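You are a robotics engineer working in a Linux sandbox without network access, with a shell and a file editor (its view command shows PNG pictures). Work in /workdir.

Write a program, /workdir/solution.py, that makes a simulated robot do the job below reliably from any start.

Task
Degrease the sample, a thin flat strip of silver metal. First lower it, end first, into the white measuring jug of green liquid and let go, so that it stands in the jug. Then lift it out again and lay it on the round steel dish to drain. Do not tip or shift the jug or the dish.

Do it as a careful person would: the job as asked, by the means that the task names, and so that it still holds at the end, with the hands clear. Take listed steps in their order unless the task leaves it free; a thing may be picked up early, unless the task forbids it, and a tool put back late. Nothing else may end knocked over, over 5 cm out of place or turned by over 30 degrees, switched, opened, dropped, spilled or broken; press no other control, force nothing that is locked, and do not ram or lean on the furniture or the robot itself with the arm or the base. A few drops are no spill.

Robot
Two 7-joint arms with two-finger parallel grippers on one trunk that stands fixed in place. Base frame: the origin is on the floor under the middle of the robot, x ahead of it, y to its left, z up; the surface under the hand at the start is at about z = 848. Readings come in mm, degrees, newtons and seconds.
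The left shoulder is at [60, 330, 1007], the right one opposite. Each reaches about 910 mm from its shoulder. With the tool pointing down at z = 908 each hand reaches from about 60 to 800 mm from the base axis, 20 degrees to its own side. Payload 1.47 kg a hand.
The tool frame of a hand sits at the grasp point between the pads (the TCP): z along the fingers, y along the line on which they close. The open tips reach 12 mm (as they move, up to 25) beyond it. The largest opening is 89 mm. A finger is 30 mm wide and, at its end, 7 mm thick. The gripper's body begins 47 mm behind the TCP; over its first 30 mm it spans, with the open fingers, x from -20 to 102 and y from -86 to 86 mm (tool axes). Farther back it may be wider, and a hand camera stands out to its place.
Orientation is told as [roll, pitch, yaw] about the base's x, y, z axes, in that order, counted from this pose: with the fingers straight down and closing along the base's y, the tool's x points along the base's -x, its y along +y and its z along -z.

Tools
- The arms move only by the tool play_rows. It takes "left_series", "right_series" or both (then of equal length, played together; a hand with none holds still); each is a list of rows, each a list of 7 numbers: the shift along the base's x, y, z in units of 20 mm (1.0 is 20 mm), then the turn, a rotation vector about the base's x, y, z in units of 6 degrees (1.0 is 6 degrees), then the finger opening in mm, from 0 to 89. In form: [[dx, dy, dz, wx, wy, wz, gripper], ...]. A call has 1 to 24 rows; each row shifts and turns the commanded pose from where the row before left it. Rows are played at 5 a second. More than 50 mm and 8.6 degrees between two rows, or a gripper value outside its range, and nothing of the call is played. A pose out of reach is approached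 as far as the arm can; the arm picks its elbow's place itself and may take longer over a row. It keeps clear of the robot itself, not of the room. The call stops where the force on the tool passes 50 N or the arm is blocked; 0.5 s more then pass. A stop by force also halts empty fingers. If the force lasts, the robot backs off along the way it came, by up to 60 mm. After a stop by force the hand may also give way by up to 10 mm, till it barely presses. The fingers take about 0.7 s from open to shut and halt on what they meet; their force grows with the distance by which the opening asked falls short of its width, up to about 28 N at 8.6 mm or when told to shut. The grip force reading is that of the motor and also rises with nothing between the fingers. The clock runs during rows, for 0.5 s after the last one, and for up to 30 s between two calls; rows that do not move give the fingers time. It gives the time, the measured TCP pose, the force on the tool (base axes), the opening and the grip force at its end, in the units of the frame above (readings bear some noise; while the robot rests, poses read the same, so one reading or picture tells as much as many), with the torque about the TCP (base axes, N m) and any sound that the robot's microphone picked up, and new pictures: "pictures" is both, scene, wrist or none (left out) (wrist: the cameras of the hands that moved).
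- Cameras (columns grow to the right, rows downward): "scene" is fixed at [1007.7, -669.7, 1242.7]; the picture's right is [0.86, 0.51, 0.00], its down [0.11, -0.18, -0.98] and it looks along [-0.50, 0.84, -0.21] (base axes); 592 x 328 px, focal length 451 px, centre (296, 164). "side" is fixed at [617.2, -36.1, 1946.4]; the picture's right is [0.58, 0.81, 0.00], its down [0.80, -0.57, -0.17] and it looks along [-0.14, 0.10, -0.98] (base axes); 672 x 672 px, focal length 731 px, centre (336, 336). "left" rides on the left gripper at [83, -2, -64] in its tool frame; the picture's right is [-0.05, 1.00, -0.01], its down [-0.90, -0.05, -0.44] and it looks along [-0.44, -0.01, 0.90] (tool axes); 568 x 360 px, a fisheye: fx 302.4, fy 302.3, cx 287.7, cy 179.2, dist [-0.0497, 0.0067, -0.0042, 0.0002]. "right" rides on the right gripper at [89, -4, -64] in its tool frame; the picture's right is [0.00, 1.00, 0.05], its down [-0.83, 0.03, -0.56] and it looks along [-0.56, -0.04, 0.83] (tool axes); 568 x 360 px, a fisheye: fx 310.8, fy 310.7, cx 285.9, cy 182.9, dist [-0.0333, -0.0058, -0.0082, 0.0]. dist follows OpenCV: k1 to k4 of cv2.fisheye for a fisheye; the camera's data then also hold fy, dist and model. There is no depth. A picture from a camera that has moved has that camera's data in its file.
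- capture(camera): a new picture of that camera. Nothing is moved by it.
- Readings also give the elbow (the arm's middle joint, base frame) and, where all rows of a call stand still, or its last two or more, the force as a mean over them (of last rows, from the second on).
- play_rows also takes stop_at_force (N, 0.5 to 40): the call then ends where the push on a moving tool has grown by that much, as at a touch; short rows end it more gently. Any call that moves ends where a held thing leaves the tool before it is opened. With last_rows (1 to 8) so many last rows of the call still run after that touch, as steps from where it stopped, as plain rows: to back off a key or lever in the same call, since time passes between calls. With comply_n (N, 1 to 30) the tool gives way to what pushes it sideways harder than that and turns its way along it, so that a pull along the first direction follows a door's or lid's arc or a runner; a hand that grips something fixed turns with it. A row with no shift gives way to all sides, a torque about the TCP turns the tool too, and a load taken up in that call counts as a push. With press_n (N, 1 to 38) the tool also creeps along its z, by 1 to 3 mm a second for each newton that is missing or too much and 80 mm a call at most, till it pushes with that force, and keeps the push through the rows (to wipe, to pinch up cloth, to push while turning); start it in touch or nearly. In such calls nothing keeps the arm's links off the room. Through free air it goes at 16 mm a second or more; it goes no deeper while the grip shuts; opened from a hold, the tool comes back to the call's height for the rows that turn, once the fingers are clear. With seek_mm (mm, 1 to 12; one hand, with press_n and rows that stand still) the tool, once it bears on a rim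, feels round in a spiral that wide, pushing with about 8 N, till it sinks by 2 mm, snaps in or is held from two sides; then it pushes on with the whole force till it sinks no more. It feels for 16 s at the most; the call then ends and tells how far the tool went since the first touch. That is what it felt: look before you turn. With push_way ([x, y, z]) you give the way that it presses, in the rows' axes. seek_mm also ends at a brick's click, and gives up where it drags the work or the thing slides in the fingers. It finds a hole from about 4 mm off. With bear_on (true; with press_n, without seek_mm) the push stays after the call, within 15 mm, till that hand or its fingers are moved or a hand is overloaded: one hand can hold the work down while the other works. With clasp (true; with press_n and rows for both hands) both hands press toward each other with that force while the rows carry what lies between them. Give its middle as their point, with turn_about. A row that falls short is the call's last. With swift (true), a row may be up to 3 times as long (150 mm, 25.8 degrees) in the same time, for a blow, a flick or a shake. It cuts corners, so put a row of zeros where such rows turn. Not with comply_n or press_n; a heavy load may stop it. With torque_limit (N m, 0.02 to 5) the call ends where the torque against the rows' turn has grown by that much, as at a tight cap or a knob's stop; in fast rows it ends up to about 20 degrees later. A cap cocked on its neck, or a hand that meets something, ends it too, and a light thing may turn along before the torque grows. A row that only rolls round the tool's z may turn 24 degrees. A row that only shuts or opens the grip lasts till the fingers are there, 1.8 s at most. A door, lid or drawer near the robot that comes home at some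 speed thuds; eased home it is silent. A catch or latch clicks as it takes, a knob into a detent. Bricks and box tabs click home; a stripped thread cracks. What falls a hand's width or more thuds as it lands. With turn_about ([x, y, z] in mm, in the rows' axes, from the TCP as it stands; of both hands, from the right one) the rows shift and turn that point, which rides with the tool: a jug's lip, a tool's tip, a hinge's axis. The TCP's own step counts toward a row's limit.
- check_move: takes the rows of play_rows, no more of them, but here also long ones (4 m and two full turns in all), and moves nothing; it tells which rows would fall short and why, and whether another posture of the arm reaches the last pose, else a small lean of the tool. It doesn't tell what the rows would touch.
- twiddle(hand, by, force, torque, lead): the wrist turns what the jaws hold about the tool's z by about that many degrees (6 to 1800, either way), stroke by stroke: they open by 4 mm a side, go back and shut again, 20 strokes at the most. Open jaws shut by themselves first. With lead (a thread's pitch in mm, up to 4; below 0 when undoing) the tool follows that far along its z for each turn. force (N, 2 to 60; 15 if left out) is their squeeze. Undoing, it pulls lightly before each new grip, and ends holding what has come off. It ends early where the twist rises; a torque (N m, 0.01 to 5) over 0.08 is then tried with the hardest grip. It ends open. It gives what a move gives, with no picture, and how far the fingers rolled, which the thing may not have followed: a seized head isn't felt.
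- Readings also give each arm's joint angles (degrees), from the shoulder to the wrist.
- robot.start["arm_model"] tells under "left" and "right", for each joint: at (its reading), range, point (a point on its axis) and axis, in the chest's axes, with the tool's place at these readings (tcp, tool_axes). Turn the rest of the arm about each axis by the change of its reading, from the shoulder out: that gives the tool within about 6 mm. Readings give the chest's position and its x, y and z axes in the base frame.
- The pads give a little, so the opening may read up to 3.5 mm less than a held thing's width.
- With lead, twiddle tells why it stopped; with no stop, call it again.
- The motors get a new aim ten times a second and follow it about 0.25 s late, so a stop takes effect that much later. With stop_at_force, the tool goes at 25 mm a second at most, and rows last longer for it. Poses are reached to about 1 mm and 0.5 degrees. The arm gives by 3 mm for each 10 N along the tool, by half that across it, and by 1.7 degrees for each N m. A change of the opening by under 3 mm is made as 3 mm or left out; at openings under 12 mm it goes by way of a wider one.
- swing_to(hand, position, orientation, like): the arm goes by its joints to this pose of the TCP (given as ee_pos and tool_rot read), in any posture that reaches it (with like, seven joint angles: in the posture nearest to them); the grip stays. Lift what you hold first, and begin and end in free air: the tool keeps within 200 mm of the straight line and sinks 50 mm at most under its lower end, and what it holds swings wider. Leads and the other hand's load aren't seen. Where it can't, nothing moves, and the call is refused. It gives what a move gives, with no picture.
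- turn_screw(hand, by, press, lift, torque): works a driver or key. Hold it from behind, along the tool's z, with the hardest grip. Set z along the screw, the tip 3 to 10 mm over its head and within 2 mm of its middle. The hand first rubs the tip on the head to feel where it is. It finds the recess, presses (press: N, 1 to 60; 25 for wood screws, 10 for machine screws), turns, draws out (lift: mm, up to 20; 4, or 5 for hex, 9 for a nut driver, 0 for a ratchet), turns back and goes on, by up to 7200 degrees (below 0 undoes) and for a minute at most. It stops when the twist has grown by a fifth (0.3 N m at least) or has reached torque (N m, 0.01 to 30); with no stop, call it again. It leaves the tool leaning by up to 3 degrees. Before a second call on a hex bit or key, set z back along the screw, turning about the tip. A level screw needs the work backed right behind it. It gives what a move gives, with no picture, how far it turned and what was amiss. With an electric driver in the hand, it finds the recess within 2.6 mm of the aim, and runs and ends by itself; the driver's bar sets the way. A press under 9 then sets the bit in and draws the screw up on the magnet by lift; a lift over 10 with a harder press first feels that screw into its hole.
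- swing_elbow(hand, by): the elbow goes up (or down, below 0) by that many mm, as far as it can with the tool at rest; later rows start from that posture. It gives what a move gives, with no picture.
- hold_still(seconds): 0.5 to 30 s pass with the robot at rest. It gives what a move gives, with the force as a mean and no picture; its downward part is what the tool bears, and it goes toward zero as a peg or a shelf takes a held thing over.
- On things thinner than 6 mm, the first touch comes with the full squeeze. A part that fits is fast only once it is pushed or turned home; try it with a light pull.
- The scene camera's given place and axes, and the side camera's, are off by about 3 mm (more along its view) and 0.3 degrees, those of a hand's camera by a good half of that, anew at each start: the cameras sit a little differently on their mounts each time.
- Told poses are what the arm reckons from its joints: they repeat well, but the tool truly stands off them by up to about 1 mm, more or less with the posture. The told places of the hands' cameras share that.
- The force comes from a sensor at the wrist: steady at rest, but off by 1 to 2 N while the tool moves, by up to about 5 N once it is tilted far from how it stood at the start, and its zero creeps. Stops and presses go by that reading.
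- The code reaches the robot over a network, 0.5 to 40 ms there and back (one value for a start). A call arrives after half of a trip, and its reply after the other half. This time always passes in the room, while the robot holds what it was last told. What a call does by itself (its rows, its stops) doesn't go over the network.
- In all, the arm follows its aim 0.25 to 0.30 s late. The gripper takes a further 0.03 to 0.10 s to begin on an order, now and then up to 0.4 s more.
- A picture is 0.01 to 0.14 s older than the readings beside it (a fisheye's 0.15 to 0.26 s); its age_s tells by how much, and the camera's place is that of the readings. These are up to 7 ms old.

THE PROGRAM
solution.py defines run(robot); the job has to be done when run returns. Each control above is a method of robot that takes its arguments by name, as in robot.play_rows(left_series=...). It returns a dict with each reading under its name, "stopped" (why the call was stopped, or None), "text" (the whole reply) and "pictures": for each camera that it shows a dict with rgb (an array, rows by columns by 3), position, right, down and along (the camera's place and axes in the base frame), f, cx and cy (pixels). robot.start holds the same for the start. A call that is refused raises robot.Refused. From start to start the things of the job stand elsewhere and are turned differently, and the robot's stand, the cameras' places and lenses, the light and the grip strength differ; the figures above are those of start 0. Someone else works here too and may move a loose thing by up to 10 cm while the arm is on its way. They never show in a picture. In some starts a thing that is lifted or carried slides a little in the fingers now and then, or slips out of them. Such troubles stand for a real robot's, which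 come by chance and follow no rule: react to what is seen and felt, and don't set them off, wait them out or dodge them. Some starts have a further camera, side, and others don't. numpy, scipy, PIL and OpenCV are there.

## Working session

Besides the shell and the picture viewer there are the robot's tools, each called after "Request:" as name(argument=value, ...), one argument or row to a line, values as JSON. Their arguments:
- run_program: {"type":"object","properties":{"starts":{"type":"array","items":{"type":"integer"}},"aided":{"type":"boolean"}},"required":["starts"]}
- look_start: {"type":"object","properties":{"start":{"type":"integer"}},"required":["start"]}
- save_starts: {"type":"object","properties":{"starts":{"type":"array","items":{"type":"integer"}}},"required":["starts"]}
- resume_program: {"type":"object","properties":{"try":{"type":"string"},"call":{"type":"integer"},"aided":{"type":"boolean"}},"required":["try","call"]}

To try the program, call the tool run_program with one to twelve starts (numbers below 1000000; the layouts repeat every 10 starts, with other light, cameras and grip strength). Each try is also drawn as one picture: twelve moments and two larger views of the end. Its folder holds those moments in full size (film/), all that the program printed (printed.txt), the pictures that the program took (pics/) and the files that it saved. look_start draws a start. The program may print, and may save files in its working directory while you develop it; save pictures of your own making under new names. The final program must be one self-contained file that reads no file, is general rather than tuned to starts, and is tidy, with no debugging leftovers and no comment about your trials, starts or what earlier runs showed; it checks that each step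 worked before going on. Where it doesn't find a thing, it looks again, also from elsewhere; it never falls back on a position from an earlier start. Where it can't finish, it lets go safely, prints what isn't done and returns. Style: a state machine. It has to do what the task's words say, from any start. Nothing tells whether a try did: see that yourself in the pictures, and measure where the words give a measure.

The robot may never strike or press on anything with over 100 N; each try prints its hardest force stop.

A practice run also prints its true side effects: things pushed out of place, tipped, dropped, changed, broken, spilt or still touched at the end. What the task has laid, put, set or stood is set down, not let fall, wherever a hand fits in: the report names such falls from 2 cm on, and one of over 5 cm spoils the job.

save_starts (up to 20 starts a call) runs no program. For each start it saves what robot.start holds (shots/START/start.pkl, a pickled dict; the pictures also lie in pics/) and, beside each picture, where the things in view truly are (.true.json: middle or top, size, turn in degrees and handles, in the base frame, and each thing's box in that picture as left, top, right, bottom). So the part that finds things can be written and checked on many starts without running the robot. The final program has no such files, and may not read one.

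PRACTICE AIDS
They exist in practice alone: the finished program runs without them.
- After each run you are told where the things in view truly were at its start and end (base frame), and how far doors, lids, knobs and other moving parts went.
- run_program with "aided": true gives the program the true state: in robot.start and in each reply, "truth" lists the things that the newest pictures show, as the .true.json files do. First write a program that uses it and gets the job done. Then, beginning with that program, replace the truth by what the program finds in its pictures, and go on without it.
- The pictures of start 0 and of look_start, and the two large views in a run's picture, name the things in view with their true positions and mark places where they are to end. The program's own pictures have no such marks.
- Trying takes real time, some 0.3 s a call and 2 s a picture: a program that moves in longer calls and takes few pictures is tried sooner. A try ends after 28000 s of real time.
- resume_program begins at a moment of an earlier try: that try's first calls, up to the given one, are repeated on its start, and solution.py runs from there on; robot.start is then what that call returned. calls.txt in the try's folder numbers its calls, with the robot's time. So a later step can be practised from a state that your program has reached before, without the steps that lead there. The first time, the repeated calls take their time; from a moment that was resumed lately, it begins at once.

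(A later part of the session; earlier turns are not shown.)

```bash
cd /workdir && cat src/3_arm.py && cat dev/build.sh && cat dev/lib.py
```

```text
# ---------------------------------------------------------------------------- the arms

WIDE_OPEN, SHUT = 89.0, 0.0
PAD = 30.0
TOOL_DOWN = np.diag([-1.0, 1.0, -1.0])
FINGER_EDGES = (((12, 44.5, 10.8), (-12, 44.5, 10.8), 14), ((-14.8, 44.5, 7), (-14.8, 44.5, -23), 20),
                ((14.9, 47.2, 10.3), (14.9, 50, 10.3), 10), ((14.9, 51.3, 9), (14.9, 51.3, 0), 9),
                ((14.9, 52.5, -5), (14.9, 52.5, -23), 12))


def tip_reach(opening):
    """How far the finger tips stand beyond the TCP."""
    return np.interp(opening, (0, 20, 40, 50, 60, 70, 89), (25, 25.5, 24.3, 23.1, 21.2, 18.7, 12.4))


@dataclass
class OpenFingers:
    """The wide open fingers as their own camera sees them."""
    pose: np.ndarray

    def outline(self, eye):
        lines = [carry(self.pose, np.linspace(*edge) * (1, side, 1))
                 for edge, side in product(FINGER_EDGES, (-1, 1))]
        return joined((line, unit(np.gradient(line, axis=0)), np.ones(len(line), bool)) for line in lines)


def angle_about(axis, start, end):
    return np.degrees(np.arctan2(np.cross(start, end) @ axis,
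                                 (start * end).sum(-1) - (start @ axis) * (end @ axis)))


def two_turns(outer, inner, start, end, branch):
    """The angles about two crossed axes that bring `start` to `end`; NaN where there are none."""
    on_outer, on_inner = end @ outer, start @ inner
    rest = (start * start).sum(-1) - on_outer ** 2 - on_inner ** 2
    rest = branch * np.sqrt(np.where(rest > 0, rest, np.nan))
    between = np.outer(on_outer, outer) + np.outer(on_inner, inner) + np.outer(rest, np.cross(outer, inner))
    return angle_about(outer, between, end), angle_about(inner, start, between)


class Arm:
    """The readings, the kinematics and the shape of one arm."""

    def __init__(self, name, start):
        self.name, self.order = name, WIDE_OPEN
        self.read(start)
        model, chest = start["arm_model"][name], shift(start["chest position"])
        chest[:3, :3] = np.array(start["chest axes"]).T
        self.points = carry(chest, model["point"])
        self.axes = unit(np.array(model["axis"]) @ chest[:3, :3].T)
        self.model_joints, self.limits = np.array(model["at"]), np.array(model["range"]).T
        self.model_tool = chest @ shift(model["tcp"])
        self.model_tool[:3, :3] @= Rotation.from_matrix(np.array(model["tool_axes"]).T).as_matrix()
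        self.shoulder, self.wrist = self.points[1], self.points[5]
        bends = np.arange(*self.limits[:, 3], 0.5) - self.model_joints[3]
        spans = norm(carry(self.joint(3, bends), self.wrist) - self.shoulder)
        self.spans, self.bends = spans[:spans.argmax():-1], bends[:spans.argmax():-1]
        camera = start["pictures"][name]
        self.camera = shift(camera["position"])
        self.camera[:3, :3] = np.array([camera["right"], camera["down"], camera["along"]]).T
        self.camera = inverse(self.pose) @ self.camera
        self.camera_error = np.zeros(3)

    def read(self, reply):
        self.pose = shift(reply[f"{self.name}_ee_pos"])
        angles = Rotation.from_euler("xyz", reply[f"{self.name}_tool_rot"], degrees=True)
        self.pose[:3, :3] = angles.as_matrix() @ TOOL_DOWN
        self.joints = np.array(reply[f"{self.name}_joint angles"])
        self.opening = reply[f"{self.name}_grip_width"]
        self.force = np.array(reply[f"{self.name}_wrist_force"])

    def joint(self, index, change):
        return turn(self.axes[index], change, self.points[index])

    def forward(self, postures):
        """For rows of joint angles: the tool's poses, the joints' places and their axes."""
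        moved, points, axes = np.eye(4), [], []
        for index, change in enumerate((postures - self.model_joints).T):
            moved = moved @ self.joint(index, change)
            points.append(carry(moved, self.points[index]))
            axes.append(moved[:, :3, :3] @ self.axes[index])
        return moved @ self.model_tool, np.stack(points, 1), np.stack(axes, 1)

    def postures(self, pose):
        """The postures that reach a pose, solved in closed form for many angles of the last joint."""
        last, wrist_side, shoulder_side = np.array(list(product(range(-168, 169, 3), (-1, 1), (-1, 1)))).T
        change = np.zeros((7, len(last)))
        change[6] = last - self.model_joints[6]
        rest = pose @ inverse(self.model_tool) @ self.joint(6, -change[6])
        span = carry(rest, self.wrist) - self.shoulder
        change[3] = np.interp(norm(span), self.spans, self.bends, np.nan, np.nan)
        if np.isnan(change[3]).all():
            return np.zeros((0, 7))
        change[4:6] = two_turns(self.axes[4], self.axes[5], -(span[:, None] @ rest[:, :3, :3])[:, 0],
                                carry(self.joint(3, -change[3]), self.shoulder) - self.wrist, wrist_side)
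        for index in (5, 4, 3):
            rest = rest @ self.joint(index, -change[index])
        change[:2] = two_turns(self.axes[0], self.axes[1], self.axes[2][None],
                               rest[:, :3, :3] @ self.axes[2], shoulder_side)
        rest = self.joint(1, -change[1]) @ self.joint(0, -change[0]) @ rest
        change[2] = angle_about(self.axes[2], self.axes[1], rest[:, :3, :3] @ self.axes[1])
        joints = wrap(change.T + self.model_joints)
        allowed = ((joints > self.limits[0] + 5) & (joints < self.limits[1] - 5)).all(1)
        return joints[allowed & (abs(joints[:, [0, 2, 4]]) < (130, 110, 125)).all(1)]

    def strain(self, postures):
        """How awkward each posture is: near a limit, stretched, twisted, low or singular."""
        tools, points, axes = self.forward(postures)
        slack = np.minimum(postures - self.limits[0], self.limits[1] - postures)
        reserve = self.spans[-1] - norm(points[:, 5] - self.shoulder)
        jacobian = np.concatenate([axes, np.cross(axes, place_of(tools)[:, None] - points) / 400], -1)
        ease = np.linalg.svd(jacobian, compute_uv=False)[:, -1]
        return (2 * np.exp(-slack / 12).sum(1) + 5 * np.exp(-reserve / 10) + 2 * np.exp(-ease / 0.05)
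                + 0.4 * ((postures[:, [2, 4]] / 90) ** 2).sum(1)
                + np.maximum((self.shoulder[2] + 80 - points[:, 3, 2]) / 100, 0) ** 2)

    def fingers(self, pose, opening):
        inner, tip = opening / 2, tip_reach(opening)
        low = np.array([(-15, inner, tip - 42), (-12, inner - 3, tip - 55), (-12, inner - 5, -78)])
        high = np.array([(15, inner + 8, tip), (12, inner + 24, tip - 38), (12, inner + 43, tip - 55)])
        return Boxes(pose, np.vstack([low, np.where(Y, -high, low)]), np.vstack([high, np.where(Y, -low, high)]))

    def body(self, pose):
        """The gripper's housing, the wrist, and the camera on its stalk."""
        x, y, z = place_of(self.camera)
        low = [(-27, -53, -80), (-40, -53, -290), (-58, -22, -120), (x - 14, y - 18, z - 32), (35, y - 7, -130)]
        high = [(27, 53, -45), (40, 53, -80), (-28, 22, -78), (x + 30, y + 18, z + 10), (x, y + 7, z - 20)]
        return Boxes(pose, np.array(low), np.array(high))

    def links(self):
        """The upper arm and the forearm as they stand."""
        points = self.forward(self.joints[None])[1][0]
        for start, end in (points[[1, 3]], points[[3, 5]]):
            way = end - start
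            pose = sloped(start, azimuth_of(way), np.degrees(np.arcsin(unit(way)[2])))
            yield Boxes(pose, np.full((1, 3), -55), np.array([[norm(way) + 50, 55, 55]]))

    def aimed(self, point, distance, azimuth, slant, sway=0.0):
        """The tool pose whose camera looks down at a point, which then shows above the fingers."""
        sight = sloped(point, azimuth, slant - 90) @ turn(Z, sway) @ shift(-distance * X)
        return sight @ turn(Y, 98) @ turn(Z, -90) @ inverse(self.camera)

    def facing(self, point):
        return azimuth_of(point - self.shoulder)


#!/bin/bash
cd /workdir; cat src/[0-9]_*.py > dev/sol.py
if [ "$1" = dev ]; then cat dev/sol.py dev/hooks.py > solution.py; elif [ "$1" = final ]; then cp dev/sol.py solution.py; fi
import numpy as np, cv2, pickle
from scipy.spatial.transform import Rotation as Rot
R0=np.diag([-1.,1,-1])
def rot(axis,deg): 
    a=np.array(axis,float); return Rot.from_rotvec(a/np.linalg.norm(a)*np.radians(deg)).as_matrix()
def tool(yaw,tilt): return rot([0,0,1],yaw)@rot([0,1,0],-tilt)@R0
class Arm:
    def __init__(s,robot,h): s.r=robot; s.h=h; s.last=robot.start; s.g=89 if robot.start[h+'_grip_width']>80 else 0
    @property
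    def p(s): return np.array(s.last[s.h+'_ee_pos'])
    @property
    def R(s): return Rot.from_euler('xyz',s.last[s.h+'_tool_rot'],degrees=True).as_matrix()@R0
    def show(s,tag=''):
        l=s.last;h=s.h
        print(tag,'t',l['time'],l[h+'_ee_pos'],l[h+'_tool_rot'],'F',l[h+'_wrist_force'],'T',l[h+'_ft_torque'],'g',l[h+'_grip_width'],l[h+'_finger_force'],l[h+'_joint angles'],l['stopped'])
    def go(s,p,R=None,g=None,v=40,w=8,**kw):
        R=s.R if R is None else R
        if g is not None: s.g=g
        d=np.array(p)-s.p; rv=Rot.from_matrix(R@s.R.T).as_rotvec(degrees=True)
        n=int(max(1,np.ceil(np.linalg.norm(d)/v),np.ceil(np.linalg.norm(rv)/w)))
        row=[*(d/n/20),*(rv/n/6),s.g]
        row=[float(x) for x in row]
        while n>0:
            k=min(n,24); n-=k
            s.last=s.r.play_rows(**{s.h+'_series':[row]*k},**kw)
            if s.last['stopped']: break
        s.show('go'); return s.last
    def grip(s,g):
        s.g=g; s.last=s.r.play_rows(**{s.h+'_series':[[0]*6+[g]]*2}); s.show('grip')
    def still(s,t=1):
        s.last=s.r.hold_still(seconds=t); s.show('still')
    def cap(s,*cams):
        for c in cams or [s.h]:
            r=s.r.capture(camera=c)
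        if 'truth' in r: print('  truth',[(t['name'],t['centre'],t['yaw'],t['tilt'],t['foot_top_z']) for t in r['truth']])
        return r
def truth(r,n):
    return [t for t in r['truth'] if n in t['name']][0]
```

```bash
cd /workdir && cat dev/t1.py dev/t2.py dev/t3.py dev/t4.py dev/cam.py dev/sheet.py dev/e5.py; ls runs/007_start30 runs/007_start30/pics; cat runs/007_start30/printed.txt | head -60
```

```text
from sol import *
import pickle,json,time,sys
def tr(i):
    T={}
    import glob
    for f in glob.glob(f'../shots/{i}/pics/*.true.json'):
        for t in json.load(open(f))['things']: T[t['name'].split()[-1]]=t
    j=np.array(T['jug']['centre'])-18*heading(T['jug']['yaw'])
    return T,j
def fing(s,h):
    R=Rotation.from_euler('xyz',s[h+'_tool_rot'],degrees=True).as_matrix()@np.diag([-1,1,-1]); T=shift(s[h+'_ee_pos']); T[:3,:3]=R
    return Boxes(T,np.array([[-17,43,-60],[-17,-90,-60]]),np.array([[17,90,14],[17,-43,14]]))
if __name__=='__main__':
  for i in range(int(sys.argv[1]),int(sys.argv[2])):
    s=pickle.load(open(f'../shots/{i}/start.pkl','rb')); T,j=tr(i); t0=time.time()
    V=[View(s['pictures'][c],[fing(s,c)] if c!='scene' else []) for c in('left','right','scene')]
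    z=table_height(V[:2],850); t1=time.time()
    J=vessel_guesses(Jug,V,z); D=vessel_guesses(Dish,V,z); S=strip_guesses(Strip(np.eye(4)),V,z)
    print(i,z-T['jug']['foot_top_z'][0],[int(norm((g.foot-j)[:2])) for g in J],[int(norm((g.foot-T['dish']['centre'])[:2])) for g in D],[int(norm((g.centre-T['bar']['centre'])[:2])) for g in S],round(t1-t0,1),round(time.time()-t1,1))
from t1 import *
from sheet import sheet
def draw(view,outlines,s=3,crop=None,gamma=.5):
    im=cv2.resize(np.ascontiguousarray(view.picture['rgb'][...,::-1]),None,fx=s,fy=s,interpolation=cv2.INTER_CUBIC)
    im=(255*(im/255)**gamma).astype(np.uint8)
    for o,col in zip(outlines,[(0,255,0),(0,0,255),(255,255,0),(255,0,255)]):
        p,t,f=o(view.eye); f=f&view.sees(p)
        for u in (view.project(p[f])+.5)*s: cv2.circle(im,(int(u[0]),int(u[1])),1,col,-1)
    return im if crop is None else im[int(crop[1]*s):int(crop[3]*s),int(crop[0]*s):int(crop[2]*s)]
class F:
    def __init__(s,T,c): s.T=T; s.c=c
    def outline(s,eye):
        c=s.c
        return joined(box_outline(s.T@shift(c[:3])@shift((0,sg*(44.5+3.5),12.4-20)),(30,7,40),(14,4,14),eye) for sg in(-1,1))
if __name__=='__main__':
  ims=[]
  for i in (0,5,10):
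    s=pickle.load(open(f'../shots/{i}/start.pkl','rb'))
    for h in ('left','right'):
        v=View(s['pictures'][h]); T=fing(s,h).pose
        im=draw(v,[F(T,np.zeros(3)).outline],3,(80,200,540,360))
        ims.append(np.hstack([im[:,:450],im[:,-480:]]))
  sheet(ims,'a.png',2)
from t2 import *
def segs(s):
    t1,x2,x3,y4,y5=s
    return [((12,0,t1),(-12,0,t1),14),((x2,0,-3),(x2,0,-33),20),((x3,2.7,0),(x3,5.5,0),10),((x3,y4,-1),(x3,y4,-10),9),((x3,y5,-15),(x3,y5,-33),12)]
class G:
    def __init__(s,T,sh): s.T=T; s.sh=sh
    def outline(s,eye):
        P=[];Tn=[]
        for a,b,n in segs(s.sh):
            for sg in(-1,1):
                p=(np.linspace(a,b,n)+(0,44.5,12.4))*(1,sg,1); p=carry(s.T,p); P.append(p); Tn.append(unit(np.gradient(p,axis=0)))
        P=np.vstack(P); return P,np.vstack(Tn),np.ones(len(P),bool)
D=[]
for i in range(20):
    s=pickle.load(open(f'../shots/{i}/start.pkl','rb'))
    for h in ('left','right'): D.append((View(s['pictures'][h]),fing(s,h).pose))
sh=np.array([-.3,-15,15,6.2,7.3])
for it in range(4):
    C=[];S=[]
    for v,T in D:
        g=fit(lambda c:G(T@shift(c),sh),[2.5]*3,[v]); c=place_of(inverse(T)@g.T); C.append(c)
        g2=fit(lambda c:G(g.T,sh+c),[.6]*5,[v]); S.append(g2.sh)
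    C=np.array(C);S=np.array(S); print(C.mean(0).round(2),C.std(0).round(2),np.median(S,0).round(2),S.std(0).round(2))
    sh=np.median(S,0)
print(C.round(1).tolist())
ims=[]
for (v,T),c in list(zip(D,C))[8:16]:
    ims.append(draw(v,[G(T@shift(c),sh).outline],2,(60,200,540,360)))
sheet(ims,'a.png',2)
from t1 import *
np.set_printoptions(precision=1,suppress=True,linewidth=150)
s=pickle.load(open(f'../shots/0/start.pkl','rb'))
for h,q,p in(('right',[163.5, -37.7, -122.3, 125.1, 18.7, -45.5, -42.2],[640.8, -15.1, 986.0]),('left',[168.4, -76.3, -54.8, 60.9, -106.0, 109.4, -153.2],[700.3, 90.0, 1100.3])):
    a=Arm(h,s); T=a.forward(np.array([q]))[0][0]; print(place_of(T)-p, a.spans[[0,-1]])
    t=time.time(); Q=a.postures(T); t1=time.time(); c=a.strain(Q); print(len(Q),t1-t,time.time()-t1,abs(a.forward(Q)[0]-T).max(),Q[c.argmin()],c.min())
    for x in(350,450,550,650,750,850):
        P=np.array([x,0,900.]); T=a.aimed(P,230,a.facing(P),0); Q=a.postures(T)
        if len(Q): c=a.strain(Q); print(x,place_of(T),T[:3,2],Q[c.argmin()],c.min().round(2))
import json, cv2, numpy as np
def load(f):
    f=f.replace('.png','')
    d=json.load(open(f+'.json')); d={k:(np.array(v) if isinstance(v,list) else v) for k,v in d.items()}
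    d['rgb']=cv2.imread(f+'.png')[...,::-1].copy(); return d
def proj(c,P):
    q=(np.asarray(P,float)-c['position'])@np.array([c['right'],c['down'],c['along']]).T
    if c.get('model')=='fisheye':
        r=np.hypot(q[...,0],q[...,1])+1e-9; t=np.arctan2(r,q[...,2]); k=c['dist']
        s=t*(1+k[0]*t**2+k[1]*t**4+k[2]*t**6+k[3]*t**8)/r
    else: s=1/q[...,2]
    return np.stack([c['cx']+c['f']*s*q[...,0],c['cy']+c.get('fy',c['f'])*s*q[...,1]],-1)
def rect(c,o,u,v,ur,vr,s=3,grid=20):
    U,V=np.meshgrid(np.arange(ur[0],ur[1],1/s),np.arange(vr[1],vr[0],-1/s))
    uv=proj(c,np.array(o)+U[...,None]*np.array(u)+V[...,None]*np.array(v)).astype(np.float32)
    im=cv2.remap(c['rgb'],uv[...,0]-.5,uv[...,1]-.5,cv2.INTER_CUBIC)[...,::-1].copy()
    im=(255*(im/255)**0.6).astype(np.uint8)
    for a in range(-400,400,grid):
        x=int((a-ur[0])*s); y=int((vr[1]-a)*s)
        if 0<=x<im.shape[1]: im[::3,x]=(0,255,0); cv2.putText(im,str(a),(x,12),0,.4,(0,255,255))
        if 0<=y<im.shape[0]: im[y,::3]=(0,255,0); cv2.putText(im,str(a),(0,y),0,.4,(0,255,255))
    return im
import sys, cv2, numpy as np
def sheet(files, out, cols, scale=1.0):
    ims=[cv2.imread(f) if isinstance(f,str) else f for f in files]
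    ims=[cv2.resize(i,None,fx=scale,fy=scale,interpolation=cv2.INTER_AREA if scale<1 else cv2.INTER_CUBIC) for i in ims]
    h=max(i.shape[0] for i in ims); w=max(i.shape[1] for i in ims)
    rows=(len(ims)+cols-1)//cols
    S=np.zeros((rows*h,cols*w,3),np.uint8)
    for k,i in enumerate(ims):
        S[k//cols*h:k//cols*h+i.shape[0],k%cols*w:k%cols*w+i.shape[1]]=i
    cv2.imwrite(out,S)
if __name__=='__main__':
    sheet(sys.argv[4:],sys.argv[1],int(sys.argv[2]),float(sys.argv[3]))
def U(a): return np.array([np.cos(np.radians(a)),np.sin(np.radians(a)),0])
Z=np.array([0,0,1.])
def run(robot):
    a=Arm(robot,'right'); l=Arm(robot,'left')
    Arm.show=lambda s,t='': (print('  stop:',s.last['stopped'][:150]) if s.last['stopped'] and 'as was asked' not in s.last['stopped'] else None)
    print(list(robot.start['pictures']))
    def rel(): 
        b=truth(a.last,'bar'); return ((np.array(b['centre'])-a.p)@a.R).round(1).tolist(),b['tilt']
    l.go([300,400,1250])
    a.go([400,-20,1000],tool(0,0),g=56)
    for cover in (28,28,22,20,18,16,14,12,10):
        for k in range(3):
            b=truth(a.last,'bar'); z0=b['foot_top_z'][0]
            if z0<800: return
            yaw=(b['yaw']+90)%180-90; R=tool(yaw,0)
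            corner=np.array(b['centre'])-U(yaw)*(100-cover); corner[2]=z0
            g=corner-R@[15,0,24.3]
            a.go(g+Z*(20,10,5)[k],R,g=56)
        a.go(g-Z*10,v=1.5,stop_at_force=3); a.go(a.p+2.5*Z); a.grip(0); r0=rel(); f=a.last['right_finger_force']
        p=a.p
        a.go(a.p+15*Z,v=4); r1=rel()
        a.still(5); r2=rel()
        print(cover,f,r0,r1,r2)
        a.go(p+3*Z,R); a.grip(56); a.go(a.p+20*Z)
        if r1[1]>4: break
    print('\n'*2500)
runs/007_start30:
calls.txt
film
film.png
pics
printed.txt
solution.py

runs/007_start30/pics:
000_left.json
000_left.png
000_right.json
000_right.png
000_scene.json
000_scene.png
000_side.json
000_side.png
['scene', 'right', 'left', 'side']
28 27.6 ([-57.5, -0.1, 21.1], 0) ([-57.7, -0.3, 20.8], 0) ([-57.8, -0.2, 20.7], 0)
28 27.7 ([-57.0, -0.5, 21.5], 0) ([-57.1, -0.4, 21.5], 0) ([-56.9, 0.5, 21.5], 0)
22 27.9 ([-62.4, -0.1, 21.1], 0) ([-62.5, -0.1, 21.8], 0) ([-62.4, -0.1, 21.5], 0)
20 28.0 ([-65.1, -0.4, 21.1], 0) ([-64.7, 0.2, 21.3], 0) ([-64.6, 0.2, 21.1], 0)
18 28.4 ([-66.7, 0.1, 21.1], 0) ([-66.3, 0.7, 21.4], 0) ([-66.4, -0.2, 21.1], 0)
16 27.8 ([-69.0, 0.3, 21.2], 0) ([-68.7, 0.1, 20.8], 0) ([-68.9, -0.1, 21.8], 0)
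14 28.1 ([-71.3, 0.5, 21.4], 0) ([-71.3, 0.6, 21.5], 0) ([-71.2, 0.6, 21.3], 0)
12 27.5 ([-72.8, 0.2, 21.4], 0) ([-72.7, 0.2, 21.5], 0) ([-73.1, -0.0, 21.2], 0)
10 27.3 ([-74.9, 0.1, 21.9], 0) ([-74.3, 0.2, 28.7], 6) ([-74.2, 0.1, 28.8], 6)
```

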